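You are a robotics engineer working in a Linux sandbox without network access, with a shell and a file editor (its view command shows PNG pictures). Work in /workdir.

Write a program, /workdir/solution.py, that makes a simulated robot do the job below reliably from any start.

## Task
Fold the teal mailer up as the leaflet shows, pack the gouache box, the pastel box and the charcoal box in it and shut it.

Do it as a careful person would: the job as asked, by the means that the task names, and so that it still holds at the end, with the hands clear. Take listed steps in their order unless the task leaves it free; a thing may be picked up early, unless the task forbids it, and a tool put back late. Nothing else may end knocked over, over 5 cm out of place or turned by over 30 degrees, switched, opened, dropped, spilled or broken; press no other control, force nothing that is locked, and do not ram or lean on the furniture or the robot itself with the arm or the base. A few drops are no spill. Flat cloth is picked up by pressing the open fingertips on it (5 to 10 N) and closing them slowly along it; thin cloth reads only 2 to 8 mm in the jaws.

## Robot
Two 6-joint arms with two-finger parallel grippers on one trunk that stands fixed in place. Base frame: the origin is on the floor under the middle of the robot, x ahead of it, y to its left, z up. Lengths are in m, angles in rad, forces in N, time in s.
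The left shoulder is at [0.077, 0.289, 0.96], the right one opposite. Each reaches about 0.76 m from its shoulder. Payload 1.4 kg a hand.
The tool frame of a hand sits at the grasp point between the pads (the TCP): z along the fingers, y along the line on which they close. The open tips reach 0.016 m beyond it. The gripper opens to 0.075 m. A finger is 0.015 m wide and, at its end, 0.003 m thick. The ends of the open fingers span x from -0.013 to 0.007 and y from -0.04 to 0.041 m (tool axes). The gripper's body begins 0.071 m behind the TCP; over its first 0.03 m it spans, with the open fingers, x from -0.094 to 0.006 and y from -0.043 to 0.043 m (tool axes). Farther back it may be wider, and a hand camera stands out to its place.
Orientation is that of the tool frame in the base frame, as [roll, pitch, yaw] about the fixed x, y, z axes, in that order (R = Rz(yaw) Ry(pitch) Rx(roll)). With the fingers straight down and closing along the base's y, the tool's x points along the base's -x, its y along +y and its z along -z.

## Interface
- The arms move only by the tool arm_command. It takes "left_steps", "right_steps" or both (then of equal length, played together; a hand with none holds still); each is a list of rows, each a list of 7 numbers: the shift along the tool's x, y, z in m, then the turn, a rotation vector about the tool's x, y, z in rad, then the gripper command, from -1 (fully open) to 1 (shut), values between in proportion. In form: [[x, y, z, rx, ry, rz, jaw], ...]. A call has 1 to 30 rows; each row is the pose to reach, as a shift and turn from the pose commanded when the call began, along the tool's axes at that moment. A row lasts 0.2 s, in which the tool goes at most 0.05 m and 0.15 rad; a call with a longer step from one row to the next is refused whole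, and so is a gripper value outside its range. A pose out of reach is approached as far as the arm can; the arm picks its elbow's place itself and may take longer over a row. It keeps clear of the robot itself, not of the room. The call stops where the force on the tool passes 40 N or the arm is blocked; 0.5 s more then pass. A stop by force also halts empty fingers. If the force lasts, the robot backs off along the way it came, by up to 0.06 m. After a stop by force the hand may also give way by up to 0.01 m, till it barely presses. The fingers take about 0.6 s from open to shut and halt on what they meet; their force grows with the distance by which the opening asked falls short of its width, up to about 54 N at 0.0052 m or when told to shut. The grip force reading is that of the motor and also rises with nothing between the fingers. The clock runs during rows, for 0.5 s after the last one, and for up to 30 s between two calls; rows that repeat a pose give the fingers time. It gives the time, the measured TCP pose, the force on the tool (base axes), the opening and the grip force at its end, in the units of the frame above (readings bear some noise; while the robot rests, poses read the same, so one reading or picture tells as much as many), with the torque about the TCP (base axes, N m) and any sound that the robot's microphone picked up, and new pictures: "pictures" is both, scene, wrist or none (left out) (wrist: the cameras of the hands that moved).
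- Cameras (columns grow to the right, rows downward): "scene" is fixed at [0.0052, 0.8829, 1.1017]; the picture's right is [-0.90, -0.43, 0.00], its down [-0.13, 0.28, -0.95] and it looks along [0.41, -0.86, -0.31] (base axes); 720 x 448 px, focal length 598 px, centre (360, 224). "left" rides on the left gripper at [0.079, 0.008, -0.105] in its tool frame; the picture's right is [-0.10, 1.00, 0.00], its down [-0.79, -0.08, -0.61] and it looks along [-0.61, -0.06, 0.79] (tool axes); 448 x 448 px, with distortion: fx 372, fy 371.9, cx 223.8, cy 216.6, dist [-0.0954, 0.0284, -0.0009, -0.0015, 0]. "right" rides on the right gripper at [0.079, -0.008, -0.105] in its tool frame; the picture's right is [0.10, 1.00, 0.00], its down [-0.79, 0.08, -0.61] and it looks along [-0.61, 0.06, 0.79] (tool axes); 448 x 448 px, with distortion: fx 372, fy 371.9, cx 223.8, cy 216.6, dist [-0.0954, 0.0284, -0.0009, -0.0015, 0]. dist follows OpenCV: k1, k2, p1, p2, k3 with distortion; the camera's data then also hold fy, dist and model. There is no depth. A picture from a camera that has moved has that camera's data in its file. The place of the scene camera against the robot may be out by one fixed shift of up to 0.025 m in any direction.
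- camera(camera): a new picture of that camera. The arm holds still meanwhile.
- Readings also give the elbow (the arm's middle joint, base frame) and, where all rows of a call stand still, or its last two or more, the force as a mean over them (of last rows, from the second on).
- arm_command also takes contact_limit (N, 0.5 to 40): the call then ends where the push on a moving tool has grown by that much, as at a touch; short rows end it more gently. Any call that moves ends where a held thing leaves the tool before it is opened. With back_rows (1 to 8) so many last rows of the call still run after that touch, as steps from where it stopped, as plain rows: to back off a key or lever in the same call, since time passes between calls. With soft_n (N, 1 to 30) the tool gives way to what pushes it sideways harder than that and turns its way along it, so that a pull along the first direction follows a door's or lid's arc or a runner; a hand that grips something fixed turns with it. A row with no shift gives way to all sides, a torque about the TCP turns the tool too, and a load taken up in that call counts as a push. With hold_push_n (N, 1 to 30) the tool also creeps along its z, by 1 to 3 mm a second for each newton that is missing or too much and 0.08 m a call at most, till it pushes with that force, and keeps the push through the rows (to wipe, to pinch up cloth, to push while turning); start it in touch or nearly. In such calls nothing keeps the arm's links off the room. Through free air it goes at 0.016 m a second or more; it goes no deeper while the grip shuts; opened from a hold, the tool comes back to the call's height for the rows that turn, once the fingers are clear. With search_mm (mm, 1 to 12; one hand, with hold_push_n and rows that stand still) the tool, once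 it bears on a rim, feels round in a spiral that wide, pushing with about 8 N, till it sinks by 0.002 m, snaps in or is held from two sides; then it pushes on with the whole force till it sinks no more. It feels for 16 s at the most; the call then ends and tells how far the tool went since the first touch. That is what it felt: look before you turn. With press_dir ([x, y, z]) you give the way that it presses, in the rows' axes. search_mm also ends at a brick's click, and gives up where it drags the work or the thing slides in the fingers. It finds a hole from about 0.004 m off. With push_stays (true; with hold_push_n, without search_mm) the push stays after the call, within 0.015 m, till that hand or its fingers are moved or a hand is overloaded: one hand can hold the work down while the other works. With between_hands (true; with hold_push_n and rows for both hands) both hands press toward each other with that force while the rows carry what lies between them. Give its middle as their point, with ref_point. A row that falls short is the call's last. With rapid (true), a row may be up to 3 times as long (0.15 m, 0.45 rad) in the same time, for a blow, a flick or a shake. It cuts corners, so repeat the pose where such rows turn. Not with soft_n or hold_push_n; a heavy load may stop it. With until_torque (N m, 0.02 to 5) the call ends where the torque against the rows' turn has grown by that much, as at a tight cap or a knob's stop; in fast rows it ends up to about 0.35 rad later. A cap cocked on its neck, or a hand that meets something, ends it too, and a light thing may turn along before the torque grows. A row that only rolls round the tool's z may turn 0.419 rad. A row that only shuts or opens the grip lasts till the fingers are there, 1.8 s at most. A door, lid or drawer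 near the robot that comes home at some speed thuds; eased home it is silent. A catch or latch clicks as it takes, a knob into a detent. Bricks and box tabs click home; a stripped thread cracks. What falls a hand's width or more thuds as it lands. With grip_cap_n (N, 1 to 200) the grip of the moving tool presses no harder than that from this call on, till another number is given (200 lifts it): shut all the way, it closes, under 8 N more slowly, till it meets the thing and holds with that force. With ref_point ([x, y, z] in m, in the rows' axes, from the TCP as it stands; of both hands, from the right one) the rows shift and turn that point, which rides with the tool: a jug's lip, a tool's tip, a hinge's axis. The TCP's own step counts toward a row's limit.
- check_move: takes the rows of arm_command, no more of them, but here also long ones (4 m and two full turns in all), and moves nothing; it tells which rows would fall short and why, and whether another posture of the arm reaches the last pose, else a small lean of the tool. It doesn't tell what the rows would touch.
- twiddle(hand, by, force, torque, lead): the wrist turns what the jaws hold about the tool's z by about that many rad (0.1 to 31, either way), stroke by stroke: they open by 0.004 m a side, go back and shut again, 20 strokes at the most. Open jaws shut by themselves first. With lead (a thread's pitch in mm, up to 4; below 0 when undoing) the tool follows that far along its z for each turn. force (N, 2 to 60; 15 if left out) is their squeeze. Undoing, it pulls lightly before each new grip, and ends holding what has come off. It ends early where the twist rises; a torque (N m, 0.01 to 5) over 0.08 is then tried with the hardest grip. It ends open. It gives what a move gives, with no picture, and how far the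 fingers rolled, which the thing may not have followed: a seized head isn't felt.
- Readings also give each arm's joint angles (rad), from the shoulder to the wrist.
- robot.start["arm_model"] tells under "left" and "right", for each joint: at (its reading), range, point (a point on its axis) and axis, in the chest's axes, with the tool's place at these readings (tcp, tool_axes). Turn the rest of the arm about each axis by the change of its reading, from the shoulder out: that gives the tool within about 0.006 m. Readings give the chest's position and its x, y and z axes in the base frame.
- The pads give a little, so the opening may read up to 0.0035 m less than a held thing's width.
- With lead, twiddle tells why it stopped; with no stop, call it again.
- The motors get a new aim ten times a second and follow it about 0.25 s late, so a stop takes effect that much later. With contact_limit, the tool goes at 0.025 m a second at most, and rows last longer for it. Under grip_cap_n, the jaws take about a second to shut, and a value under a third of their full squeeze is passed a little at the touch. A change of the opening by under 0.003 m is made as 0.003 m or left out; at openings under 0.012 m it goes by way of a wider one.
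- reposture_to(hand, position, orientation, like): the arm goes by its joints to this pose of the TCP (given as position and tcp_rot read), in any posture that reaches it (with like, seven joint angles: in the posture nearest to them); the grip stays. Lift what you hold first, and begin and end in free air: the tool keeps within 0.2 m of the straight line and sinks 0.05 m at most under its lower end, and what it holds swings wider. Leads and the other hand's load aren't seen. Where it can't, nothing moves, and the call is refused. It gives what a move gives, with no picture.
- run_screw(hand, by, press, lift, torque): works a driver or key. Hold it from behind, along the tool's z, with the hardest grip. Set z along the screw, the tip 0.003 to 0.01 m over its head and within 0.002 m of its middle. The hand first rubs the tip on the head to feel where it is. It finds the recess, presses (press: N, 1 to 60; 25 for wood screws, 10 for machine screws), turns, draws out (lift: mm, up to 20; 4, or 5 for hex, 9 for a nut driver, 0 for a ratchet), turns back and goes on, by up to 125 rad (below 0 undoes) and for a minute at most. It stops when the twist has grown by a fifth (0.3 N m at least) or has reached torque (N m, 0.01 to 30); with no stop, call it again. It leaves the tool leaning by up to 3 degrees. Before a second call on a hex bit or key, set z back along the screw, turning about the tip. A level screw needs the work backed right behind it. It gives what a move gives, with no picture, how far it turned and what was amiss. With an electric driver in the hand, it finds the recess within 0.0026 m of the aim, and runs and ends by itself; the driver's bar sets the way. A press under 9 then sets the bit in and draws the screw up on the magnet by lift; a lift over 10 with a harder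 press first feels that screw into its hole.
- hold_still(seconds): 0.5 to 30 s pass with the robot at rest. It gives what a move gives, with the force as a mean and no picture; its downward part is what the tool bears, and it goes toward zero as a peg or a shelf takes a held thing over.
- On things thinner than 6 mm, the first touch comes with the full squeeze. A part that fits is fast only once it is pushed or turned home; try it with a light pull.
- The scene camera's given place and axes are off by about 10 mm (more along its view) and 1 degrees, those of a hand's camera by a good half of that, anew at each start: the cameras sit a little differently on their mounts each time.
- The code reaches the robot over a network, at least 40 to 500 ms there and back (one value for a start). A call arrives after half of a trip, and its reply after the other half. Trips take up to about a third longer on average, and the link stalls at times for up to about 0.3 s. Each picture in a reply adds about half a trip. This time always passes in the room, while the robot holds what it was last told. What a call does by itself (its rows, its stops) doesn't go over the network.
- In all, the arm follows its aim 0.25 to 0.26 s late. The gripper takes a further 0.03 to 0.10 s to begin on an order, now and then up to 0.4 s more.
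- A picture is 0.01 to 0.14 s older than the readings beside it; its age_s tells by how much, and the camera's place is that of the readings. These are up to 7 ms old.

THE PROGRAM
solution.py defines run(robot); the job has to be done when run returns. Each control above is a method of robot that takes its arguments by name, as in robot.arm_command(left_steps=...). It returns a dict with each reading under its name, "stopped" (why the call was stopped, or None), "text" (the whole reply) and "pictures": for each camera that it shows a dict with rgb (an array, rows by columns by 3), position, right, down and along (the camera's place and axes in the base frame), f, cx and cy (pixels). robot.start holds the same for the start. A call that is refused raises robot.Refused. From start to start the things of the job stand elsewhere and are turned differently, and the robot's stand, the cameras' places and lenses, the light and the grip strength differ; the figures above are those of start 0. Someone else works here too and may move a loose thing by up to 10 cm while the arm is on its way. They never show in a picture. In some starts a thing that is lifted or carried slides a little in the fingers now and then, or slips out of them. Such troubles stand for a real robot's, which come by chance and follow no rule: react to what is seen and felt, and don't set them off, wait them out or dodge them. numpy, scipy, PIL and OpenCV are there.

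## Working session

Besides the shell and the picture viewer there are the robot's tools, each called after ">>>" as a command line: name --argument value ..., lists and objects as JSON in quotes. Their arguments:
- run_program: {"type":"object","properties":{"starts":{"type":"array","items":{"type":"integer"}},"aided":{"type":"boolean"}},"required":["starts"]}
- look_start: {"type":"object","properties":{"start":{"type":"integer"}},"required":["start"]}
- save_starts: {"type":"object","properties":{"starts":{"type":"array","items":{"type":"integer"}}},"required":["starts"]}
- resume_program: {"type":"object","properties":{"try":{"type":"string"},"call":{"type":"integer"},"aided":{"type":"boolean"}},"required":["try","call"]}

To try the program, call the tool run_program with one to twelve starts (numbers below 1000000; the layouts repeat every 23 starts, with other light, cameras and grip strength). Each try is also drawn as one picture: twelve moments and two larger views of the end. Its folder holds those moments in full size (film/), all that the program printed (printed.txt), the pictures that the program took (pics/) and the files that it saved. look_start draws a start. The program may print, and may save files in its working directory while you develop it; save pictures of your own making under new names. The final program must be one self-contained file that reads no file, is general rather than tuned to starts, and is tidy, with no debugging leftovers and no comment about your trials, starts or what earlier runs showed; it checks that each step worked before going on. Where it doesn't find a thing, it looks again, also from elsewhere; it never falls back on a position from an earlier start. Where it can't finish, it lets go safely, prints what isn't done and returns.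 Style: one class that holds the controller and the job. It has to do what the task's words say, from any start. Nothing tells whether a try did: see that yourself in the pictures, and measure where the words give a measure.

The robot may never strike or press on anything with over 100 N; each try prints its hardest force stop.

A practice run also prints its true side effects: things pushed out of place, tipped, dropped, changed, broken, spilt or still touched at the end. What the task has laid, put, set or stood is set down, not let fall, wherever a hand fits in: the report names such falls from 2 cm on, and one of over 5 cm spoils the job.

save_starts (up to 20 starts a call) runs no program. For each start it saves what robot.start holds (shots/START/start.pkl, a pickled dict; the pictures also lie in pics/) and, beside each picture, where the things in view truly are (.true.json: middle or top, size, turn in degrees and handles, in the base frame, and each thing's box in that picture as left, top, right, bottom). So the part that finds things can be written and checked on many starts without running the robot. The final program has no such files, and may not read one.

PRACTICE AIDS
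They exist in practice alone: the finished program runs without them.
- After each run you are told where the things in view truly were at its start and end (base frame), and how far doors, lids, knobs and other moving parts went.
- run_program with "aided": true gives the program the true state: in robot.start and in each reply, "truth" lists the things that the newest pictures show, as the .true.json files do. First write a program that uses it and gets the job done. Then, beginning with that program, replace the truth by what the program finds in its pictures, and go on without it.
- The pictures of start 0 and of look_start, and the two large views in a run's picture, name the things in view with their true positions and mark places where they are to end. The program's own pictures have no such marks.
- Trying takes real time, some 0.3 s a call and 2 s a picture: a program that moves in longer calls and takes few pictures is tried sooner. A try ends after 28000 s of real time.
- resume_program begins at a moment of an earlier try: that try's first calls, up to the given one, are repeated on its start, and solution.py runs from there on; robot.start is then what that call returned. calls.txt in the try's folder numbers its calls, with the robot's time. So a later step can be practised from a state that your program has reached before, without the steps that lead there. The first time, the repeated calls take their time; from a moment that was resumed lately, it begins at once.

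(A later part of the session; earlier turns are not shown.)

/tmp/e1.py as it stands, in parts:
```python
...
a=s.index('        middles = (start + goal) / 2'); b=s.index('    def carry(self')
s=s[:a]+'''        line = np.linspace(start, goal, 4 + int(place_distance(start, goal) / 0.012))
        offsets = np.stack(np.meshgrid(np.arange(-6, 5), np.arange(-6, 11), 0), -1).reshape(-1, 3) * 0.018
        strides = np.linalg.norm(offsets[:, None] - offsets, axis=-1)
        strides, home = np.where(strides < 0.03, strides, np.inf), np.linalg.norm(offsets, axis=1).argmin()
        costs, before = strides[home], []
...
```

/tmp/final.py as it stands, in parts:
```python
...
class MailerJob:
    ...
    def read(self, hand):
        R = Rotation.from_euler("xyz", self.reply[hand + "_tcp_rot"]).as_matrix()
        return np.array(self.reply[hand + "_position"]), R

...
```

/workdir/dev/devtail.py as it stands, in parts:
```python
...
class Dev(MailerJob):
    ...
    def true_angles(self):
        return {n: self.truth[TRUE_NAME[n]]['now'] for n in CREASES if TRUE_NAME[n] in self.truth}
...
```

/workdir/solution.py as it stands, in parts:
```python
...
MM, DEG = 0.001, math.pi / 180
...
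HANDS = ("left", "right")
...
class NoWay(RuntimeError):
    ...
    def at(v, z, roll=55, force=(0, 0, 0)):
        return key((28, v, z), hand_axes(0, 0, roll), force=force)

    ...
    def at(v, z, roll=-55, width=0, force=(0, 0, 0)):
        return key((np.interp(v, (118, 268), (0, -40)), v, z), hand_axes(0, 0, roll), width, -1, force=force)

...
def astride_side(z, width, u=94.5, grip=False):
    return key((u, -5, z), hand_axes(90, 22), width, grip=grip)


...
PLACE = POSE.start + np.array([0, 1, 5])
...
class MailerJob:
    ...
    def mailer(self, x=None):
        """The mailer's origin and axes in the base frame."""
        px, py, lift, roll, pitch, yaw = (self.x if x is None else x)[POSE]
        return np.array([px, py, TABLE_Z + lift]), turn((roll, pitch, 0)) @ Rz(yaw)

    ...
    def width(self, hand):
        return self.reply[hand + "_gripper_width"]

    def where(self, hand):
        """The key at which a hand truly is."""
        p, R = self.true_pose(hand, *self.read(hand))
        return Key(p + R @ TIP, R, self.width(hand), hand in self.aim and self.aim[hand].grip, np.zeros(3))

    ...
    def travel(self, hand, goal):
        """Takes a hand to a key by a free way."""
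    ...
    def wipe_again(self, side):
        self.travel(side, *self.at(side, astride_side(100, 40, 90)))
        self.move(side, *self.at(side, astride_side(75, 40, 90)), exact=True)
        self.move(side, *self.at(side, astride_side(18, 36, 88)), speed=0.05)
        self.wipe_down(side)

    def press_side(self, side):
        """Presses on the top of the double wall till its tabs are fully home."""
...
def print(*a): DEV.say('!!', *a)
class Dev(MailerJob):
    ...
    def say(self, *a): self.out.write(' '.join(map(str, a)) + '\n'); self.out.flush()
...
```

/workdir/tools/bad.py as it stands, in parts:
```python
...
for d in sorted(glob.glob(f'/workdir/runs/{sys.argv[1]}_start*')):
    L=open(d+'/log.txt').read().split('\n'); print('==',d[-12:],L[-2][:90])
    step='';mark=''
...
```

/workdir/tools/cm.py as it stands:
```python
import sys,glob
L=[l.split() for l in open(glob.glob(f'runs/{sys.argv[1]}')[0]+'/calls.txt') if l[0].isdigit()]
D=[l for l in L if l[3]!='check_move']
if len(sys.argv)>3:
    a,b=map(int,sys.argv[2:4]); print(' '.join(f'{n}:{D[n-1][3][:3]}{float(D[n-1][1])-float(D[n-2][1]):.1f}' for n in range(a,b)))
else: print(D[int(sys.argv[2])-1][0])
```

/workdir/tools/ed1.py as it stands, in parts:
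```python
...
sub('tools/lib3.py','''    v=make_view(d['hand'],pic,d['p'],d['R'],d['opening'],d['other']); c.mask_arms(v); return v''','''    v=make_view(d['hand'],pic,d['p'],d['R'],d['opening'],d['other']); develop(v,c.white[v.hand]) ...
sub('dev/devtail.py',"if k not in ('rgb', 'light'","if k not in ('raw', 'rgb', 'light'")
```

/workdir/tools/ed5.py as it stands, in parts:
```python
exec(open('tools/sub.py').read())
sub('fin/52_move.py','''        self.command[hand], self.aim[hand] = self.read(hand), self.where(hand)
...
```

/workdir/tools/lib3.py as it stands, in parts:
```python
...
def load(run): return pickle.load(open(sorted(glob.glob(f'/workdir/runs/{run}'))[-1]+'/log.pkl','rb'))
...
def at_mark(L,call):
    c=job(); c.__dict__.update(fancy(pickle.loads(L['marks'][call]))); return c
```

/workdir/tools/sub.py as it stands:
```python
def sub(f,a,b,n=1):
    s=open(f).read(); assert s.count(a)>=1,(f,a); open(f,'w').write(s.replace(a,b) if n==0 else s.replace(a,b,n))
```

>>> resume_program --try "087_start999" --call 822 --aided true

```text
start 999: the program ran to its end; ended at 882 s after 7 calls; force stops 0; side effects: gift box left back ear is still touched; picture: runs/089_start999/film.png
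truly, at the start (base frame, m): teal mailer middle [0.301, 0.126, 0.742], turned -23.0 degrees; gouache box middle [0.662, -0.036, 0.748], turned 129.0 degrees; teal mailer inside top [0.302, 0.13, 0.743], turned -23.0 degrees; pastel box middle [0.489, -0.151, 0.748], turned 118.0 degrees; charcoal box middle [0.578, -0.074, 0.748], turned -34.0 degrees; teal mailer back wall middle [0.336, 0.211, 0.742], turned to 0.0 degrees (shut 90.0, open 0.0); teal mailer lid middle [0.371, 0.295, 0.742], turned to -0.0 degrees (shut 90.0, open 0.0); teal mailer right back ear middle [0.448, 0.163, 0.742], turned to -0.0 degrees (shut 90.0, open 0.0); teal mailer left back ear middle [0.224, 0.257, 0.742], turned to -0.0 degrees (shut 90.0, open 0.0); teal mailer right lid wing middle [0.475, 0.252, 0.742], turned to -0.0 degrees (shut 90.0, open 0.0); teal mailer right outer wall middle [0.422, 0.075, 0.742], turned to 0.0 degrees (shut 90.0, open 0.0); teal mailer left lid wing middle [0.268, 0.339, 0.742], turned to -0.0 degrees (shut 90.0, open 0.0); teal mailer left outer wall middle [0.179, 0.177, 0.742], turned to 0.0 degrees (shut 90.0, open 0.0); teal mailer front wall middle [0.265, 0.041, 0.742], turned to -0.0 degrees (shut 90.0, open 0.0); teal mailer right wall top middle [0.456, 0.061, 0.742], turned to -0.0 degrees (shut 90.0, open 0.0); teal mailer tuck flap middle [0.405, 0.376, 0.742], turned to 0.0 degrees (shut 90.0, open 0.0)
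truly, at the end (base frame, m): teal mailer middle [0.425, 0.056, 0.741], turned -88.0 degrees; teal mailer inside top [0.429, 0.056, 0.743], turned -88.0 degrees; charcoal box middle [0.649, -0.182, 0.748], turned 31.0 degrees; teal mailer left back ear middle [0.455, 0.151, 0.774], turned to 92.0 degrees (shut 90.0, open 0.0); teal mailer right wall top middle [0.428, -0.039, 0.81], turned to 69.8 degrees (shut 90.0, open 0.0); teal mailer right inner wall middle [0.428, -0.034, 0.778], turned to 106.2 degrees (shut 90.0, open 0.0); teal mailer left front ear middle [0.389, 0.15, 0.774], turned to 88.9 degrees (shut 90.0, open 0.0); teal mailer right outer wall middle [0.428, -0.042, 0.775], turned to 89.7 degrees (shut 90.0, open 0.0); teal mailer right front ear middle [0.395, -0.04, 0.774], turned to 89.5 degrees (shut 90.0, open 0.0); teal mailer left outer wall middle [0.421, 0.188, 0.742], turned to 0.2 degrees (shut 90.0, open 0.0); teal mailer left wall top middle [0.42, 0.225, 0.742], turned to 0.0 degrees (shut 90.0, open 0.0); teal mailer right lid wing middle [0.507, -0.053, 0.863], turned to -1.2 degrees (shut 90.0, open 0.0); teal mailer left lid wing middle [0.5, 0.17, 0.863], turned to 0.1 degrees (shut 90.0, open 0.0); teal mailer back wall middle [0.484, 0.058, 0.775], turned to 89.4 degrees (shut 90.0, open 0.0); teal mailer front wall middle [0.365, 0.054, 0.775], turned to 89.0 degrees (shut 90.0, open 0.0); teal mailer left inner wall middle [0.418, 0.261, 0.742], turned to -0.1 degrees (shut 90.0, open 0.0)
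truly, parts that move: teal mailer back wall turns from 90 (shut) to 0 (open) degrees: 0 at the start, 0 to 92.3 on the way, 89.4 at the end; teal mailer lid turns from 90 (shut) to 0 (open) degrees: -0 at the start, -18.4 to -0 on the way, -18.2 at the end; teal mailer right back ear turns from 90 (shut) to 0 (open) degrees: -0 at the start, -0 to 92.4 on the way, 89.5 at the end; teal mailer left back ear turns from 90 (shut) to 0 (open) degrees: -0 at the start, -0 to 92.8 on the way, 92 at the end; teal mailer right lid wing turns from 90 (shut) to 0 (open) degrees: -0 at the start, -3.1 to 0.1 on the way, -1.2 at the end; teal mailer right outer wall turns from 90 (shut) to 0 (open) degrees: 0 at the start, 0 to 90.4 on the way, 89.7 at the end; teal mailer left lid wing turns from 90 (shut) to 0 (open) degrees: -0 at the start, -0 to 0.1 on the way, 0.1 at the end; teal mailer left outer wall turns from 90 (shut) to 0 (open) degrees: 0 at the start, 0 to 5.2 on the way, 0.2 at the end
```

```bash
cd /workdir && tail -12 runs/089_start999/log.txt | cut -c1-160; grep -c "heard click" runs/08[07]_*/log.txt | tr '\n' ' ' | sed 's/runs\///g;s/\/log.txt//g'; grep -l "wipe_again" runs/07[56]*/log.txt runs/08[07]*/log.txt
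```

```text
    self.move(side, *self.at(side, astride_side(75, 40, 90)), exact=True)
    ~~~~~~~~~^^^^^^^^^^^^^^^^^^^^^^^^^^^^^^^^^^^^^^^^^^^^^^^^^^^^^^^^^^^^
  File "solution.py", line 2636, in move
    if self.VERBOSE and not self.depth: self.tips('', hand)
                                        ~~~~~~~~~^^^^^^^^^^
  File "solution.py", line 2629, in tips
    s += ' [{front:.1f} {back:.1f}]'.format(**self.true_angles())
         ~~~~~~~~~~~~~~~~~~~~~~~~~~~~~~~~~~^^^^^^^^^^^^^^^^^^^^^^
KeyError: 'front'

END B=89 lo=0 lt=0 lfe=89 lbe=92 lw=0 ro=90 rt=70 ri=106 rfe=90 rbe=90 rw=-1
calls 465 robot time 881.3 real 4 done: ['left ears']
080_start35:2 080_start36:2 080_start37:2 080_start38:2 080_start39:2 080_start40:0 080_start42:0 080_start44:2 080_start45:2 080_start56:2 087_start1002:2 087_start1004:2 087_start1006:2 087_start1007:2 087_start1008:2 087_start1009:2 087_start1010:2 087_start991:2 087_start994:2 087_start999:0 runs/087_start994/log.txt
runs/087_start999/log.txt
```

```bash
cd /workdir && python3 - <<'EOF'
exec(open('tools/sub.py').read())
sub('dev/devtail.py', """            s += ' [{front:.1f} {back:.1f}]'.format(**self.true_angles())\n""", "")
EOF
./go2 False "c.VERBOSE=True; c.shown={}; c.tips('', 'right', 'left'); c.work_on_side('right'); c.work_on_side('right')" 087_start999:461
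```

```text
087_start999:461 -> 822
```

>>> resume_program --try "087_start999" --call 822 --aided true

```text
start 999: the program ran to its end; ended at 953 s after 81 calls; force stops 0; side effects: gift box left back ear is still touched; picture: runs/090_start999/film.png
truly, at the start (base frame, m): teal mailer middle [0.301, 0.126, 0.742], turned -23.0 degrees; gouache box middle [0.662, -0.036, 0.748], turned 129.0 degrees; teal mailer inside top [0.302, 0.13, 0.743], turned -23.0 degrees; pastel box middle [0.489, -0.151, 0.748], turned 118.0 degrees; charcoal box middle [0.578, -0.074, 0.748], turned -34.0 degrees; teal mailer back wall middle [0.336, 0.211, 0.742], turned to 0.0 degrees (shut 90.0, open 0.0); teal mailer lid middle [0.371, 0.295, 0.742], turned to -0.0 degrees (shut 90.0, open 0.0); teal mailer right back ear middle [0.448, 0.163, 0.742], turned to -0.0 degrees (shut 90.0, open 0.0); teal mailer left back ear middle [0.224, 0.257, 0.742], turned to -0.0 degrees (shut 90.0, open 0.0); teal mailer right lid wing middle [0.475, 0.252, 0.742], turned to -0.0 degrees (shut 90.0, open 0.0); teal mailer right outer wall middle [0.422, 0.075, 0.742], turned to 0.0 degrees (shut 90.0, open 0.0); teal mailer left lid wing middle [0.268, 0.339, 0.742], turned to -0.0 degrees (shut 90.0, open 0.0); teal mailer left outer wall middle [0.179, 0.177, 0.742], turned to 0.0 degrees (shut 90.0, open 0.0); teal mailer front wall middle [0.265, 0.041, 0.742], turned to -0.0 degrees (shut 90.0, open 0.0); teal mailer right wall top middle [0.456, 0.061, 0.742], turned to -0.0 degrees (shut 90.0, open 0.0); teal mailer tuck flap middle [0.405, 0.376, 0.742], turned to 0.0 degrees (shut 90.0, open 0.0)
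truly, at the end (base frame, m): teal mailer middle [0.423, 0.057, 0.741], turned -89.0 degrees; teal mailer inside top [0.427, 0.057, 0.743], turned -89.0 degrees; teal mailer left back ear middle [0.455, 0.151, 0.774], turned to 92.9 degrees (shut 90.0, open 0.0); teal mailer left front ear middle [0.389, 0.152, 0.774], turned to 88.8 degrees (shut 90.0, open 0.0); teal mailer left outer wall middle [0.421, 0.189, 0.742], turned to 0.0 degrees (shut 90.0, open 0.0); teal mailer left wall top middle [0.421, 0.225, 0.742], turned to 0.0 degrees (shut 90.0, open 0.0); teal mailer left lid wing middle [0.5, 0.17, 0.863], turned to 0.1 degrees (shut 90.0, open 0.0); teal mailer right wall top middle [0.424, -0.039, 0.808], turned to 93.3 degrees (shut 90.0, open 0.0); teal mailer back wall middle [0.482, 0.057, 0.775], turned to 89.4 degrees (shut 90.0, open 0.0); teal mailer right lid wing middle [0.503, -0.054, 0.863], turned to -1.1 degrees (shut 90.0, open 0.0); teal mailer front wall middle [0.364, 0.056, 0.775], turned to 89.1 degrees (shut 90.0, open 0.0); teal mailer left inner wall middle [0.42, 0.262, 0.742], turned to -0.1 degrees (shut 90.0, open 0.0); teal mailer right outer wall middle [0.424, -0.042, 0.775], turned to 89.6 degrees (shut 90.0, open 0.0); teal mailer right front ear middle [0.391, -0.039, 0.774], turned to 89.5 degrees (shut 90.0, open 0.0); teal mailer right inner wall middle [0.424, -0.035, 0.775], turned to 86.1 degrees (shut 90.0, open 0.0); teal mailer lid middle [0.501, 0.058, 0.863], turned to -18.2 degrees (shut 90.0, open 0.0)
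truly, parts that move: teal mailer back wall turns from 90 (shut) to 0 (open) degrees: 0 at the start, 0 to 89.6 on the way, 89.4 at the end; teal mailer lid turns from 90 (shut) to 0 (open) degrees: -0 at the start, -18.2 to -0 on the way, -18.2 at the end; teal mailer right back ear turns from 90 (shut) to 0 (open) degrees: -0 at the start, -0 to -0 on the way, -0 at the end; teal mailer left back ear turns from 90 (shut) to 0 (open) degrees: -0 at the start, -0 to 92.9 on the way, 92.9 at the end; teal mailer right lid wing turns from 90 (shut) to 0 (open) degrees: -0 at the start, -1.2 to -0 on the way, -1.1 at the end; teal mailer right outer wall turns from 90 (shut) to 0 (open) degrees: 0 at the start, 0 to 90.4 on the way, 89.6 at the end; teal mailer left lid wing turns from 90 (shut) to 0 (open) degrees: -0 at the start, -0 to 0.1 on the way, 0.1 at the end; teal mailer left outer wall turns from 90 (shut) to 0 (open) degrees: 0 at the start, 0 to 0.2 on the way, 0 at the end
```

```bash
cd /workdir && cut -c1-140 runs/090_start999/log.txt | head -50
```

```text
       #461 r:128,-41,134 lag -0,-0,-2 w75.0 l:-92,25,36 lag -2,-3,-2 w2.2
  wipe_again right
       #464 r:89,-5,75 lag 1,-1,-3 w40.0 | 1,-6,-0 t0 B=89 lfe=89 lbe=92 ro=90 rt=70 ri=106 rfe=90
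       #466 r:88,-4,21 lag 0,-1,-3 w37.0 | 1,-6,-0 t0 F=89
       #468 r:92,-3,19 lag 1,-2,-4 w16.2 | -1,-5,-0 t0 rt=73 ri=100
       #470 r:94,-3,18 lag 1,-2,-3 w8.3 | -2,-5,-0 t0 rt=68 ri=112
   heard click, click 472
       #472 r:94,-4,9 lag 0,-1,-2 w9.4 | -2,-5,-0 t0 rt=81 ri=99
       #474 r:94,-7,8 lag -1,2,2 w16.3 | -2,-5,-0 t0
       #476 r:95,-6,96 lag -0,1,4 w30.4 | -2,-5,-0 t0
  press_side right
       #479 r:82,-4,77 lag -0,-0,-1 w0.0 | -2,-5,-0 t0
       #481 r:85,-8,64 lag -3,4,6 w0.0 | -2,-5,-0 t0 rt=94 ri=86
       #483 r:81,-5,98 lag 1,1,2 w0.0 | 0,-7,-1 t0
   look 0 r5 m0.49 c0.97 @430,59,-88 err 6,2,1 L=-18 T=11 BAD
  press_side right
       #500 r:82,-4,76 lag 0,-1,-2 w0.0 | 1,-6,-1 t0
       #502 r:86,-8,64 lag -4,4,6 w0.0 | 1,-6,-1 t0
       #504 r:81,-4,99 lag 1,-0,1 w0.0 | 2,-7,-1 t0
   look 1 r3 m0.50 c0.95 @429,59,-89 err 6,2,0 rfe=90(82) BAD
END F=89 B=89 L=-18 T=11 lo=0 lt=0 li=-0 lfe=89 lbe=93 lw=0 ro=90 rt=93 ri=86 rfe=90 rw=-1
calls 513 robot time 950.2 real 81 done: ['left ears']
```

```bash
cd /workdir && sed -n '822,862p' runs/087_start999/calls.txt | grep -v check_move | cut -c1-170; echo; sed -n '1,30p' <(tail -n +822 runs/090_start999/calls.txt) | grep -v check_move | cut -c1-170 | head -16
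```

```text
822 876.5 s camera
824 884.2 s arm_command
826 885.5 s arm_command
828 886.5 s arm_command
830 888.5 s arm_command
832 889.9 s arm_command
834 891.9 s arm_command
836 894.3 s arm_command
838 895.8 s arm_command
840 897.3 s arm_command
842 899.3 s arm_command
844 903.1 s arm_command
846 904.4 s arm_command
848 906.2 s arm_command
850 910.3 s arm_command
852 911.3 s arm_command
854 913.6 s arm_command
856 915.2 s arm_command
858 917.6 s arm_command
859 917.8 s camera
861 921.7 s arm_command
862 921.9 s camera

822 876.5 s camera
824 879.2 s arm_command
826 880.4 s arm_command
828 881.3 s arm_command
829 881.5 s camera
831 883.5 s arm_command
832 883.7 s camera
834 885.2 s arm_command
835 885.4 s camera
837 887.4 s arm_command
838 887.7 s camera
840 890.1 s arm_command
841 890.2 s camera
843 891.6 s arm_command
844 891.8 s camera
846 893.6 s arm_command
```

```bash
cd /workdir
cat > /tmp/w.py <<'EOF'
def exp2(c):
    inner = c.move
    def move(hand, *keys, **kw):
        inner(hand, *keys, **kw); o, Q = c.mailer(); k = c.where(hand); f = lambda v: ','.join(f'{x:.1f}' for x in v)
        c.say('     ', c.calls, f((k.tip - o) @ Q / MM), 'lag', f((c.aim[hand].tip - k.tip) @ Q / MM), f'w{k.width / MM:.1f}', 'g', c.reply[hand + '_grasp_force'], 'F', c.reply[hand + '_ft_force'])
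    c.move = move
    c.wipe_again('right'); c.press_side('right')
    del c.move
EOF
./go2 False "exp2(c)" 087_start999:461; cat /tmp/w.py >> solution.py
```

```text
087_start999:461 -> 822
```

>>> resume_program --try "087_start999" --call 822 --aided false

```text
start 999: the program ran to its end; ended at 913 s after 37 calls; force stops 0; side effects: gift box left back ear is still touched; picture: runs/091_start999/film.png
truly, at the start (base frame, m): teal mailer middle [0.301, 0.126, 0.742], turned -23.0 degrees; gouache box middle [0.662, -0.036, 0.748], turned 129.0 degrees; teal mailer inside top [0.302, 0.13, 0.743], turned -23.0 degrees; pastel box middle [0.489, -0.151, 0.748], turned 118.0 degrees; charcoal box middle [0.578, -0.074, 0.748], turned -34.0 degrees; teal mailer back wall middle [0.336, 0.211, 0.742], turned to 0.0 degrees (shut 90.0, open 0.0); teal mailer lid middle [0.371, 0.295, 0.742], turned to -0.0 degrees (shut 90.0, open 0.0); teal mailer right back ear middle [0.448, 0.163, 0.742], turned to -0.0 degrees (shut 90.0, open 0.0); teal mailer left back ear middle [0.224, 0.257, 0.742], turned to -0.0 degrees (shut 90.0, open 0.0); teal mailer right lid wing middle [0.475, 0.252, 0.742], turned to -0.0 degrees (shut 90.0, open 0.0); teal mailer right outer wall middle [0.422, 0.075, 0.742], turned to 0.0 degrees (shut 90.0, open 0.0); teal mailer left lid wing middle [0.268, 0.339, 0.742], turned to -0.0 degrees (shut 90.0, open 0.0); teal mailer left outer wall middle [0.179, 0.177, 0.742], turned to 0.0 degrees (shut 90.0, open 0.0); teal mailer front wall middle [0.265, 0.041, 0.742], turned to -0.0 degrees (shut 90.0, open 0.0); teal mailer right wall top middle [0.456, 0.061, 0.742], turned to -0.0 degrees (shut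 90.0, open 0.0); teal mailer tuck flap middle [0.405, 0.376, 0.742], turned to 0.0 degrees (shut 90.0, open 0.0)
truly, at the end (base frame, m): teal mailer middle [0.424, 0.057, 0.742], turned -89.0 degrees; teal mailer inside top [0.428, 0.057, 0.743], turned -89.0 degrees; teal mailer left back ear middle [0.455, 0.152, 0.774], turned to 92.7 degrees (shut 90.0, open 0.0); teal mailer left front ear middle [0.389, 0.152, 0.774], turned to 88.8 degrees (shut 90.0, open 0.0); teal mailer left outer wall middle [0.421, 0.189, 0.742], turned to 0.1 degrees (shut 90.0, open 0.0); teal mailer left wall top middle [0.421, 0.226, 0.742], turned to 0.0 degrees (shut 90.0, open 0.0); teal mailer left lid wing middle [0.5, 0.171, 0.863], turned to 0.1 degrees (shut 90.0, open 0.0); teal mailer back wall middle [0.483, 0.059, 0.775], turned to 89.4 degrees (shut 90.0, open 0.0); teal mailer front wall middle [0.364, 0.056, 0.775], turned to 88.7 degrees (shut 90.0, open 0.0); teal mailer left inner wall middle [0.42, 0.262, 0.742], turned to -0.1 degrees (shut 90.0, open 0.0); teal mailer right wall top middle [0.426, -0.038, 0.808], turned to 93.7 degrees (shut 90.0, open 0.0); teal mailer lid middle [0.502, 0.059, 0.863], turned to -18.2 degrees (shut 90.0, open 0.0); teal mailer right front ear middle [0.393, -0.038, 0.774], turned to 89.5 degrees (shut 90.0, open 0.0); teal mailer right outer wall middle [0.426, -0.041, 0.775], turned to 89.6 degrees (shut 90.0, open 0.0); teal mailer right inner wall middle [0.426, -0.034, 0.775], turned to 85.7 degrees (shut 90.0, open 0.0); teal mailer right lid wing middle [0.505, -0.053, 0.863], turned to -1.2 degrees (shut 90.0, open 0.0)
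truly, parts that move: teal mailer back wall turns from 90 (shut) to 0 (open) degrees: 0 at the start, 0 to 89.6 on the way, 89.4 at the end; teal mailer lid turns from 90 (shut) to 0 (open) degrees: -0 at the start, -18.2 to -0 on the way, -18.2 at the end; teal mailer right back ear turns from 90 (shut) to 0 (open) degrees: -0 at the start, -0 to -0 on the way, -0 at the end; teal mailer left back ear turns from 90 (shut) to 0 (open) degrees: -0 at the start, -0 to 92.7 on the way, 92.7 at the end; teal mailer right lid wing turns from 90 (shut) to 0 (open) degrees: -0 at the start, -1.2 to -0 on the way, -1.2 at the end; teal mailer right outer wall turns from 90 (shut) to 0 (open) degrees: 0 at the start, 0 to 90.1 on the way, 89.6 at the end; teal mailer left lid wing turns from 90 (shut) to 0 (open) degrees: -0 at the start, -0 to 0.1 on the way, 0.1 at the end; teal mailer left outer wall turns from 90 (shut) to 0 (open) degrees: 0 at the start, 0 to 0.2 on the way, 0.1 at the end
```

```bash
cd /workdir && cut -c1-140 runs/091_start999/log.txt | head -30
```

```text
  wipe_again right
      463 89.8,-5.0,76.4 lag 0.2,0.0,-1.4 w40.0 g 0.1 F [-5.6, -5.1, -0.5]
      464 87.4,-3.7,21.2 lag 0.6,-1.3,-3.2 w37.0 g 0.1 F [3.1, 2.2, 0.2]
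      465 92.9,-3.0,18.7 lag 0.1,-2.0,-3.7 w16.2 g 0.9 F [-1.1, 0.7, 4.1]
      466 93.9,-3.3,19.2 lag 0.6,-1.7,-4.2 w8.3 g 59.8 F [1.5, 1.3, 1.1]
   heard click, click 467
      467 94.2,-3.9,9.3 lag 0.3,-1.1,-2.3 w9.4 g 7.3 F [-1.5, -1.0, 8.6]
      468 94.7,-6.5,5.3 lag -1.7,1.5,4.7 w16.3 g 0.1 F [0.9, 1.7, -1.1]
      469 94.2,-6.2,95.9 lag 0.3,1.2,4.1 w30.4 g 0.1 F [4.9, 2.9, -1.6]
  press_side right
      472 83.2,-3.7,76.0 lag 0.5,0.6,-0.9 w0.0 g 43.2 F [-1.2, -0.7, 1.8]
      472 83.2,-3.7,76.0 lag 0.5,0.6,-0.9 w0.0 g 43.2 F [-1.2, -0.7, 1.8]
      473 86.3,-6.9,64.8 lag -4.3,2.9,5.2 w0.0 g 42.9 F [-1.9, -0.3, 18.4]
      474 82.6,-4.5,97.5 lag -0.6,0.5,2.5 w0.0 g 42.2 F [-0.3, -0.9, -3.4]
   look 0 r3 m0.45 c0.97 @431,59,-89 B=89 rt=90 ri=90 rfe=83
calls 481 robot time 912.5 real 31 done: ['left ears']
```

```bash
cd /workdir && python3 tools/cm.py 087_start999 489; ls runs/087_start999 runs/091_start999; diff <(sed -n '/def wipe_down/,/def fold_wing/p' runs/087_start999/solution.py) <(sed -n '/def wipe_down/,/def fold_wing/p' runs/091_start999/solution.py); sed -n '823,845p' runs/091_start999/calls.txt | grep -v check_move | tr '\n' ';'; python3 - <<'EOF'
exec(open('tools/lib3.py').read())
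L=load('087_start999')
for m in (402,461,489,512):
    c=at_mark(L,m); print(m, c.x[PLACE]/(MM,MM,DEG), {h:((c.command[h][0]-c.read(h)[0])/MM).round() for h in HANDS}, c.adrift, c.presses, c.locked, c.clicks, c.reply.get('heard'))
EOF
```

```text
873
runs/087_start999:
calls.txt
film
film.png
log.pkl
log.txt
pics
printed.txt
solution.py

runs/091_start999:
calls.txt
film
film.png
log.pkl
log.txt
pics
printed.txt
solution.py
824 879.2 s arm_command;826 880.3 s arm_command;828 882.3 s arm_command;830 883.3 s arm_command;832 885.2 s arm_command;834 887.6 s arm_command;836 889.0 s arm_command;838 890.8 s arm_command;840 894.9 s arm_command;842 895.9 s arm_command;844 897.0 s arm_command;402 [429.05   55.906 -88.065] {'left': array([-47.,  21., -44.]), 'right': array([ 1., -1., -1.])} set() {} {} 0 None
461 [430.511  57.31  -87.916] {'left': array([-0.,  2., -0.]), 'right': array([-1.,  0., -1.])} {'left'} {'right': 1} {'right': False} 0 None
489 [430.864  58.041 -87.89 ] {'left': array([-0.,  1., -0.]), 'right': array([0., 0., 0.])} {'left'} {'right': 2} {'right': False} 0 None
512 [430.874  56.17  -87.872] {'left': array([1., 3., 1.]), 'right': array([-0., -1.,  1.])} {'left'} {'right': 3} {'right': True} 0 None
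```

```bash
cd /workdir && ./go2 False "exp2(c)" 087_start999:489; cat /tmp/w.py >> solution.py
```

```text
087_start999:489 -> 873
```

>>> resume_program --try "087_start999" --call 873 --aided false

```text
start 999: the program ran to its end; ended at 992 s after 44 calls; force stops 0; side effects: gift box left back ear is still touched; picture: runs/092_start999/film.png
truly, at the start (base frame, m): teal mailer middle [0.301, 0.126, 0.742], turned -23.0 degrees; gouache box middle [0.662, -0.036, 0.748], turned 129.0 degrees; teal mailer inside top [0.302, 0.13, 0.743], turned -23.0 degrees; pastel box middle [0.489, -0.151, 0.748], turned 118.0 degrees; charcoal box middle [0.578, -0.074, 0.748], turned -34.0 degrees; teal mailer back wall middle [0.336, 0.211, 0.742], turned to 0.0 degrees (shut 90.0, open 0.0); teal mailer lid middle [0.371, 0.295, 0.742], turned to -0.0 degrees (shut 90.0, open 0.0); teal mailer right back ear middle [0.448, 0.163, 0.742], turned to -0.0 degrees (shut 90.0, open 0.0); teal mailer left back ear middle [0.224, 0.257, 0.742], turned to -0.0 degrees (shut 90.0, open 0.0); teal mailer right lid wing middle [0.475, 0.252, 0.742], turned to -0.0 degrees (shut 90.0, open 0.0); teal mailer right outer wall middle [0.422, 0.075, 0.742], turned to 0.0 degrees (shut 90.0, open 0.0); teal mailer left lid wing middle [0.268, 0.339, 0.742], turned to -0.0 degrees (shut 90.0, open 0.0); teal mailer left outer wall middle [0.179, 0.177, 0.742], turned to 0.0 degrees (shut 90.0, open 0.0); teal mailer front wall middle [0.265, 0.041, 0.742], turned to -0.0 degrees (shut 90.0, open 0.0); teal mailer right wall top middle [0.456, 0.061, 0.742], turned to -0.0 degrees (shut 90.0, open 0.0); teal mailer tuck flap middle [0.405, 0.376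, 0.742], turned to 0.0 degrees (shut 90.0, open 0.0)
truly, at the end (base frame, m): teal mailer middle [0.424, 0.058, 0.742], turned -89.0 degrees; teal mailer left back ear middle [0.455, 0.153, 0.774], turned to 92.8 degrees (shut 90.0, open 0.0); teal mailer left front ear middle [0.389, 0.153, 0.774], turned to 88.7 degrees (shut 90.0, open 0.0); teal mailer left outer wall middle [0.421, 0.19, 0.742], turned to 0.0 degrees (shut 90.0, open 0.0); teal mailer left wall top middle [0.421, 0.227, 0.742], turned to 0.0 degrees (shut 90.0, open 0.0); teal mailer left lid wing middle [0.5, 0.172, 0.863], turned to 0.1 degrees (shut 90.0, open 0.0); teal mailer back wall middle [0.484, 0.06, 0.775], turned to 89.4 degrees (shut 90.0, open 0.0); teal mailer right front ear middle [0.393, -0.038, 0.774], turned to 89.5 degrees (shut 90.0, open 0.0); teal mailer right wall top middle [0.427, -0.037, 0.808], turned to 93.2 degrees (shut 90.0, open 0.0); teal mailer front wall middle [0.365, 0.057, 0.775], turned to 88.9 degrees (shut 90.0, open 0.0); teal mailer left inner wall middle [0.42, 0.263, 0.742], turned to -0.1 degrees (shut 90.0, open 0.0); teal mailer right outer wall middle [0.427, -0.04, 0.775], turned to 89.6 degrees (shut 90.0, open 0.0); teal mailer lid middle [0.503, 0.06, 0.863], turned to -18.1 degrees (shut 90.0, open 0.0); teal mailer right lid wing middle [0.506, -0.052, 0.863], turned to -1.1 degrees (shut 90.0, open 0.0); teal mailer tuck flap middle [0.525, 0.061, 0.947], turned to 11.0 degrees (shut 90.0, open 0.0); leaflet middle [0.758, 0.082, 0.873], turned -45.0 degrees
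truly, parts that move: teal mailer back wall turns from 90 (shut) to 0 (open) degrees: 0 at the start, 0 to 89.6 on the way, 89.4 at the end; teal mailer lid turns from 90 (shut) to 0 (open) degrees: -0 at the start, -18.2 to -0 on the way, -18.1 at the end; teal mailer right back ear turns from 90 (shut) to 0 (open) degrees: -0 at the start, -0 to -0 on the way, -0 at the end; teal mailer left back ear turns from 90 (shut) to 0 (open) degrees: -0 at the start, -0 to 93 on the way, 92.8 at the end; teal mailer right lid wing turns from 90 (shut) to 0 (open) degrees: -0 at the start, -1.2 to -0 on the way, -1.1 at the end; teal mailer right outer wall turns from 90 (shut) to 0 (open) degrees: 0 at the start, 0 to 90.4 on the way, 89.6 at the end; teal mailer left lid wing turns from 90 (shut) to 0 (open) degrees: -0 at the start, -0 to 0.1 on the way, 0.1 at the end; teal mailer left outer wall turns from 90 (shut) to 0 (open) degrees: 0 at the start, 0 to 0.2 on the way, 0 at the end
```

```bash
cd /workdir && cut -c1-140 runs/092_start999/log.txt | head -30; sed -n '873,912p' runs/087_start999/calls.txt | grep -v check_move | cut -d' ' -f1,2 | tr '\n' ';'; echo;  sed -n '873,912p' runs/092_start999/calls.txt | grep -v check_move | cut -d' ' -f1,2 | tr '\n' ';'
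```

```text
  wipe_again right
      492 89.6,-4.3,76.3 lag -0.0,-1.4,-3.1 w39.5 g 0.0 F [0.0, 0.2, 0.9]
      492 89.6,-4.3,76.3 lag -0.0,-1.4,-3.1 w39.5 g 0.0 F [0.0, 0.2, 0.9]
      493 87.6,-4.2,21.2 lag 0.4,-0.8,-3.2 w36.5 g 0.0 F [-0.4, -1.0, 0.4]
      494 91.6,-3.2,18.3 lag 1.4,-1.8,-3.3 w15.8 g 1.3 F [0.8, 1.0, 2.1]
      495 93.6,-3.0,18.2 lag 0.9,-2.0,-3.2 w8.9 g 18.4 F [0.8, 2.0, 0.8]
      496 93.8,-4.2,17.3 lag 0.7,-0.8,-10.3 w8.5 g 40.5 F [-1.4, -1.5, 12.8]
      497 92.7,-4.0,11.7 lag 0.3,-1.0,-1.7 w15.5 g 0.1 F [1.8, 1.0, 0.2]
      498 93.3,-5.5,20.8 lag -0.3,0.5,4.2 w15.5 g 0.0 F [0.4, 0.1, -1.4]
      499 94.7,-5.4,22.2 lag -0.2,0.4,2.8 w9.2 g 6.6 F [-1.2, -0.6, 1.1]
   heard click, click 500
      500 94.9,-5.5,10.7 lag -0.4,0.5,-3.7 w9.4 g 7.3 F [-0.7, -1.0, 10.7]
      501 94.1,-6.8,9.0 lag -1.1,1.8,1.0 w16.3 g 0.1 F [-1.9, -2.7, -0.1]
      502 94.5,-5.3,96.3 lag 0.0,0.3,3.7 w30.4 g 0.2 F [0.6, -1.1, -1.8]
  press_side right
      505 81.7,-3.6,77.8 lag 0.3,-0.4,-1.8 w0.0 g 42.7 F [1.7, -1.1, 2.8]
      506 85.3,-7.7,64.7 lag -3.3,3.7,5.3 w0.0 g 42.3 F [-1.1, -1.3, 19.5]
      507 81.8,-4.4,97.9 lag 0.2,0.4,2.1 w0.0 g 42.9 F [2.0, 1.4, -2.7]
   look 0 r2 m0.53 c0.95 @432,59,-88 T=12 rt=90 ri=90
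calls 512 robot time 991.3 real 41 done: ['left ears']
873 942.5;875 950.7;877 951.9;879 952.8;881 954.8;883 955.9;885 957.9;887 960.3;889 961.6;891 963.0;893 965.0;895 968.8;897 970.1;899 971.9;901 978.9;903 981.0;905 981.9;907 984.3;909 985.9;911 990.1;
873 942.5;875 945.3;877 946.5;879 947.4;881 949.4;883 950.4;885 952.3;887 954.7;889 956.1;891 957.5;893 959.4;895 963.2;897 964.6;899 966.4;901 973.4;903 975.4;905 976.4;907 978.7;909 980.3;911 984.5;
```

```bash
cd /workdir
python3 - <<'EOF'
import glob,re
for d in sorted(glob.glob('/workdir/runs/07[56]_*')+glob.glob('/workdir/runs/08[07]_*')):
    mark=0; out=[]; stops=0
    for l in open(d+'/log.txt'):
        if l.startswith('#'): mark=int(l[1:]); stops=0
        if l.startswith('   stop'): stops+=1
        if l.startswith('  ') and not l.startswith('   '): step=l.split()
        m=re.match(r'   heard (.*) (\d+)',l)
        if m and 'click' in m[1]: out.append(f"{step[0][:5]}{step[1][0]} n{m[1].count('click')} +{int(m[2])-mark-stops}")
    print(d.split('/')[-1][4:].replace('start',''),*out,end=' | ')
EOF
```

```text
10 | 15 fold_r n2 +25 fold_l n2 +45 | 18 fold_r n2 +24 fold_l n2 +46 | 2 fold_r n2 +29 fold_l n2 +44 | 20 fold_r n2 +24 fold_l n2 +45 | 21 fold_r n2 +24 fold_l n2 +35 | 6 fold_r n2 +28 fold_l n2 +31 | 8 fold_r n2 +22 fold_l n2 +46 | 23 fold_r n2 +24 fold_l n2 +44 | 24 fold_r n2 +25 fold_l n2 +44 | 26 fold_r n2 +24 fold_l n2 +44 | 27 fold_r n2 +24 fold_l n2 +44 | 28 fold_r n2 +25 fold_l n2 +47 | 30 fold_r n2 +26 fold_l n2 +46 | 32 fold_r n2 +26 fold_l n2 +45 | 33 fold_r n2 +24 fold_l n2 +45 | 34 fold_r n2 +24 fold_l n2 +45 | 35 | 35 fold_r n2 +24 fold_l n2 +45 | 36 fold_r n2 +24 fold_l n2 +47 | 37 fold_r n2 +24 fold_l n2 +47 | 38 fold_r n2 +24 fold_l n2 +45 | 39 fold_r n2 +24 fold_l n2 +44 | 40 | 42 |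 44 fold_r n2 +24 fold_l n2 +46 | 45 fold_r n2 +28 fold_l n2 +45 | 56 fold_r n2 +24 fold_l n2 +45 | 1002 fold_r n2 +25 fold_l n2 +44 | 1004 fold_r n2 +56 fold_l n2 +46 | 1006 fold_r n2 +24 fold_l n2 +46 | 1007 fold_r n2 +24 fold_l n2 +45 | 1008 fold_r n2 +25 fold_l n2 +47 | 1009 fold_r n2 +25 fold_l n2 +45 | 1010 fold_r n2 +24 fold_l n2 +47 | 991 fold_r n2 +27 fold_l n2 +45 | 994 fold_r n2 +25 pressl n2 +70 | 999 | 
```

```bash
cd /workdir && sed -n '/take_hold left side wall/,/gouache/p' runs/087_start994/log.txt | cut -c1-130 | head -22; python3 - <<'EOF'
import glob,re
# durations of the squeeze call and network trip, per start
for d in sorted(glob.glob('/workdir/runs/087_*')):
    T=[(float(l.split()[1]),l.split()[3]) for l in open(d+'/calls.txt') if len(l.split())>3]
    dt=sorted(b[0]-a[0] for a,b in zip(T,T[1:]) if b[1]=='camera' and a[1]=='arm_command')
    print(d[-9:], round(dt[len(dt)//2],2), end='; ')
EOF
```

```text
  take_hold left side wall
   stop 556 row 2 (left hand): the force on the tool passed its limit at 40 N (the readings are from a
  carry right 12
      anchor l 7/31 -> 3/10 1.1s other 0 
 ~0.01 ~0.01 ~0.01   look 20 l2 m0.67 c0.95 @432,11,-83 B=92 lfe=85 rfe=90
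  take_hold left side wall
  fold_side left
   stop 597 row 2 (left hand): the held thing left the tool
      anchor l 5/7 -> 3/5 1.5s other 0 
   look 21 l5 m0.72 c0.96 @433,11,-83 lo=90 lt=95 li=66 lfe=89 lbe=89
  press_side left
   heard click, click 622
   look 22 l5 m0.67 c0.95 @432,14,-83 lt=90 li=90
#634
      anchor r 5/7 -> 3/6 1.4s other 0 
   look 23 r2 m0.69 c0.92 @432,14,-83
   gouache #118 s0.88 
start1002 0.1; start1004 0.3; start1006 0.3; start1007 0.5; start1008 0.1; start1009 0.3; start1010 0.3; _start991 0.0; _start994 0.1; _start999 0.1; 
```

```bash
cd /workdir
cat > /tmp/w.py <<'EOF'
def exp2(c):
    s = 'right'
    def st(): return f"{c.width(s) / MM:.1f}/{c.reply[s + '_grasp_force']:.0f}"
    c.travel(s, *c.at(s, astride_side(100, 40, 90)))
    c.move(s, *c.at(s, astride_side(75, 40, 90)), exact=True)
    c.move(s, *c.at(s, astride_side(18, 36, 88)), speed=0.05)
    for z, squeeze, hold in ((15, 200, 5), (25, 7, 5), (15, 200, 9), (15, 25, 9), (25, 7, 9)):
        for n in range(5):
            pinch, = c.at(s, astride_side(z, 10, grip=True))
            c.move(s, *c.at(s, astride_side(z, 16, 93)), speed=0.03, grip_cap_n=200); o = [st()]
            c.move(s, pinch, hold=hold, grip_cap_n=squeeze); o.append(st())
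            for m in range(3):
                c.move(s, pinch, hold=2, grip_cap_n=6); o.append(st())
            c.say(z, squeeze, hold, *o)
EOF
./go2 False "exp2(c)" 087_start999:489; cat /tmp/w.py >> solution.py
```

```text
087_start999:489 -> 873
```

>>> resume_program --try "087_start999" --call 873 --aided false

```text
start 999: the program ran to its end; ended at 1149 s after 258 calls; force stops 0; side effects: gift box left back ear is still touched; gift box right side is still touched; gift box right inner is still touched; picture: runs/093_start999/film.png
truly, at the start (base frame, m): teal mailer middle [0.301, 0.126, 0.742], turned -23.0 degrees; gouache box middle [0.662, -0.036, 0.748], turned 129.0 degrees; teal mailer inside top [0.302, 0.13, 0.743], turned -23.0 degrees; pastel box middle [0.489, -0.151, 0.748], turned 118.0 degrees; charcoal box middle [0.578, -0.074, 0.748], turned -34.0 degrees; teal mailer back wall middle [0.336, 0.211, 0.742], turned to 0.0 degrees (shut 90.0, open 0.0); teal mailer lid middle [0.371, 0.295, 0.742], turned to -0.0 degrees (shut 90.0, open 0.0); teal mailer right back ear middle [0.448, 0.163, 0.742], turned to -0.0 degrees (shut 90.0, open 0.0); teal mailer left back ear middle [0.224, 0.257, 0.742], turned to -0.0 degrees (shut 90.0, open 0.0); teal mailer right lid wing middle [0.475, 0.252, 0.742], turned to -0.0 degrees (shut 90.0, open 0.0); teal mailer right outer wall middle [0.422, 0.075, 0.742], turned to 0.0 degrees (shut 90.0, open 0.0); teal mailer left lid wing middle [0.268, 0.339, 0.742], turned to -0.0 degrees (shut 90.0, open 0.0); teal mailer left outer wall middle [0.179, 0.177, 0.742], turned to 0.0 degrees (shut 90.0, open 0.0); teal mailer front wall middle [0.265, 0.041, 0.742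], turned to -0.0 degrees (shut 90.0, open 0.0); teal mailer right wall top middle [0.456, 0.061, 0.742], turned to -0.0 degrees (shut 90.0, open 0.0); teal mailer tuck flap middle [0.405, 0.376, 0.742], turned to 0.0 degrees (shut 90.0, open 0.0)
truly, at the end (base frame, m): teal mailer middle [0.425, 0.059, 0.742], turned -88.0 degrees; charcoal box middle [0.649, -0.182, 0.748], turned 31.0 degrees; teal mailer right inner wall middle [0.429, -0.033, 0.777], turned to 96.4 degrees (shut 90.0, open 0.0); teal mailer right outer wall middle [0.429, -0.04, 0.776], turned to 89.9 degrees (shut 90.0, open 0.0); teal mailer left back ear middle [0.456, 0.154, 0.775], turned to 92.3 degrees (shut 90.0, open 0.0); teal mailer right front ear middle [0.396, -0.038, 0.775], turned to 89.6 degrees (shut 90.0, open 0.0); teal mailer right wall top middle [0.43, -0.036, 0.809], turned to 84.0 degrees (shut 90.0, open 0.0); teal mailer left front ear middle [0.389, 0.153, 0.776], turned to 88.5 degrees (shut 90.0, open 0.0); teal mailer left outer wall middle [0.421, 0.19, 0.742], turned to 0.0 degrees (shut 90.0, open 0.0); teal mailer left wall top middle [0.419, 0.227, 0.742], turned to -0.0 degrees (shut 90.0, open 0.0); teal mailer left lid wing middle [0.502, 0.173, 0.863], turned to 0.1 degrees (shut 90.0, open 0.0); teal mailer back wall middle [0.486, 0.061, 0.775], turned to 88.2 degrees (shut 90.0, open 0.0); teal mailer front wall middle [0.366, 0.056, 0.776], turned to 88.3 degrees (shut 90.0, open 0.0); teal mailer right lid wing middle [0.511, -0.05, 0.863], turned to -0.9 degrees (shut 90.0, open 0.0); teal mailer left inner wall middle [0.418, 0.264, 0.742], turned to -0.1 degrees (shut 90.0, open 0.0); teal mailer lid middle [0.506, 0.061, 0.863], turned to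 -16.9 degrees (shut 90.0, open 0.0)
truly, parts that move: teal mailer back wall turns from 90 (shut) to 0 (open) degrees: 0 at the start, 0 to 89.5 on the way, 88.2 at the end; teal mailer lid turns from 90 (shut) to 0 (open) degrees: -0 at the start, -18.2 to -0 on the way, -16.9 at the end; teal mailer right back ear turns from 90 (shut) to 0 (open) degrees: -0 at the start, -0 to -0 on the way, -0 at the end; teal mailer left back ear turns from 90 (shut) to 0 (open) degrees: -0 at the start, -0 to 92.8 on the way, 92.3 at the end; teal mailer right lid wing turns from 90 (shut) to 0 (open) degrees: -0 at the start, -1.1 to -0 on the way, -0.9 at the end; teal mailer right outer wall turns from 90 (shut) to 0 (open) degrees: 0 at the start, 0 to 90 on the way, 89.9 at the end; teal mailer left lid wing turns from 90 (shut) to 0 (open) degrees: -0 at the start, -0 to 0.1 on the way, 0.1 at the end; teal mailer left outer wall turns from 90 (shut) to 0 (open) degrees: 0 at the start, 0 to 0.2 on the way, 0 at the end
```

```bash
cd /workdir && cut -c1-140 runs/093_start999/log.txt | head -34
```

```text
15 200 5 15.8/1 8.4/60 9.1/10 9.1/11 9.1/10
15 200 5 16.2/1 8.3/60 9.1/10 9.1/10 9.1/10
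15 200 5 16.1/0 8.4/60 9.1/10 9.1/11 9.1/11
15 200 5 16.1/0 8.4/60 9.2/11 9.2/11 9.2/11
15 200 5 16.2/0 8.4/60 9.2/11 9.2/10 9.2/10
25 7 5 16.2/0 9.4/6 9.4/6 9.4/7 9.4/6
25 7 5 16.3/0 8.6/37 8.6/36 8.6/36 8.6/36
25 7 5 15.7/0 9.2/11 9.2/11 9.2/11 9.2/11
25 7 5 16.2/0 9.4/6 9.4/6 9.4/6 9.4/6
25 7 5 16.4/0 8.9/25 8.9/25 8.9/25 8.9/25
   heard click, click 545
15 200 9 15.8/0 8.5/60 9.2/11 9.2/11 9.2/10
15 200 9 16.2/0 8.5/60 9.2/10 9.2/11 9.2/11
15 200 9 16.2/0 8.5/60 9.2/11 9.2/10 9.2/11
15 200 9 16.2/0 8.5/59 9.2/11 9.2/11 9.2/11
15 200 9 16.2/0 8.5/60 9.2/11 9.2/10 9.2/11
15 25 9 16.2/0 8.9/26 8.9/26 8.9/26 8.9/26
15 25 9 15.8/0 8.6/37 8.6/37 8.6/36 8.6/37
15 25 9 15.7/0 8.6/37 8.6/37 8.6/37 8.6/38
15 25 9 15.7/0 8.6/37 8.6/36 8.6/37 8.6/37
15 25 9 15.7/0 8.8/32 8.8/31 8.8/32 8.8/32
25 7 9 15.8/0 8.9/29 8.9/30 8.9/30 8.9/29
25 7 9 15.8/0 8.9/27 8.9/27 8.9/27 8.9/27
25 7 9 15.8/0 9.4/9 9.4/8 9.4/9 9.4/9
25 7 9 16.3/0 9.4/5 9.4/5 9.4/5 9.4/5
25 7 9 16.4/0 8.6/39 8.6/39 8.6/39 8.6/40
calls 618 robot time 1148.6 real 159 done: ['left ears']
```

```bash
cd /workdir
grep -n "locked\|clicks\|presses" fin/*.py dev/devtail.py | cut -c1-175
```

```text
fin/10_arm.py:125:# grips, and the force with which it presses.
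fin/40_keys.py:151:    """One finger on the lid and one on the tuck steer the tuck behind the front wall; then the first presses it home."""
fin/50_state.py:34:        self.places, self.holds, self.useless, self.clicks = {}, {}, [], 0
fin/50_state.py:36:        self.finished, self.locked, self.presses, self.bends, self.fixed, self.troubles = [], {}, {}, Counter(), {}, 0
fin/52_move.py:9:        self.clicks += str(reply.get("heard", "")).count("click")
fin/70_fold.py:69:        if name == "side wall" and side == "right" and not self.locked.get("left"):
fin/70_fold.py:178:        self.locked[side], self.presses[side] = False, 0
fin/70_fold.py:199:        if self.locked[side]:
fin/70_fold.py:207:        clicks = self.clicks
fin/70_fold.py:214:            self.locked[side] |= self.clicks > clicks
fin/70_fold.py:215:            if self.locked[side]:
fin/70_fold.py:227:        clicks = self.clicks
fin/70_fold.py:232:        self.presses[side] += 1
fin/70_fold.py:233:        self.locked[side] |= self.clicks > clicks or self.presses[side] > 2
fin/70_fold.py:235:        self.expect({f"{side} {name}": 90 if self.locked[side] else 75 for name in SIDE_WALL}, 3 if self.locked[side] else 20)
fin/80_job.py:89:        elif not self.locked[side]:
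fin/80_job.py:101:        if self.side_stands(side) and self.locked.get(side):
```

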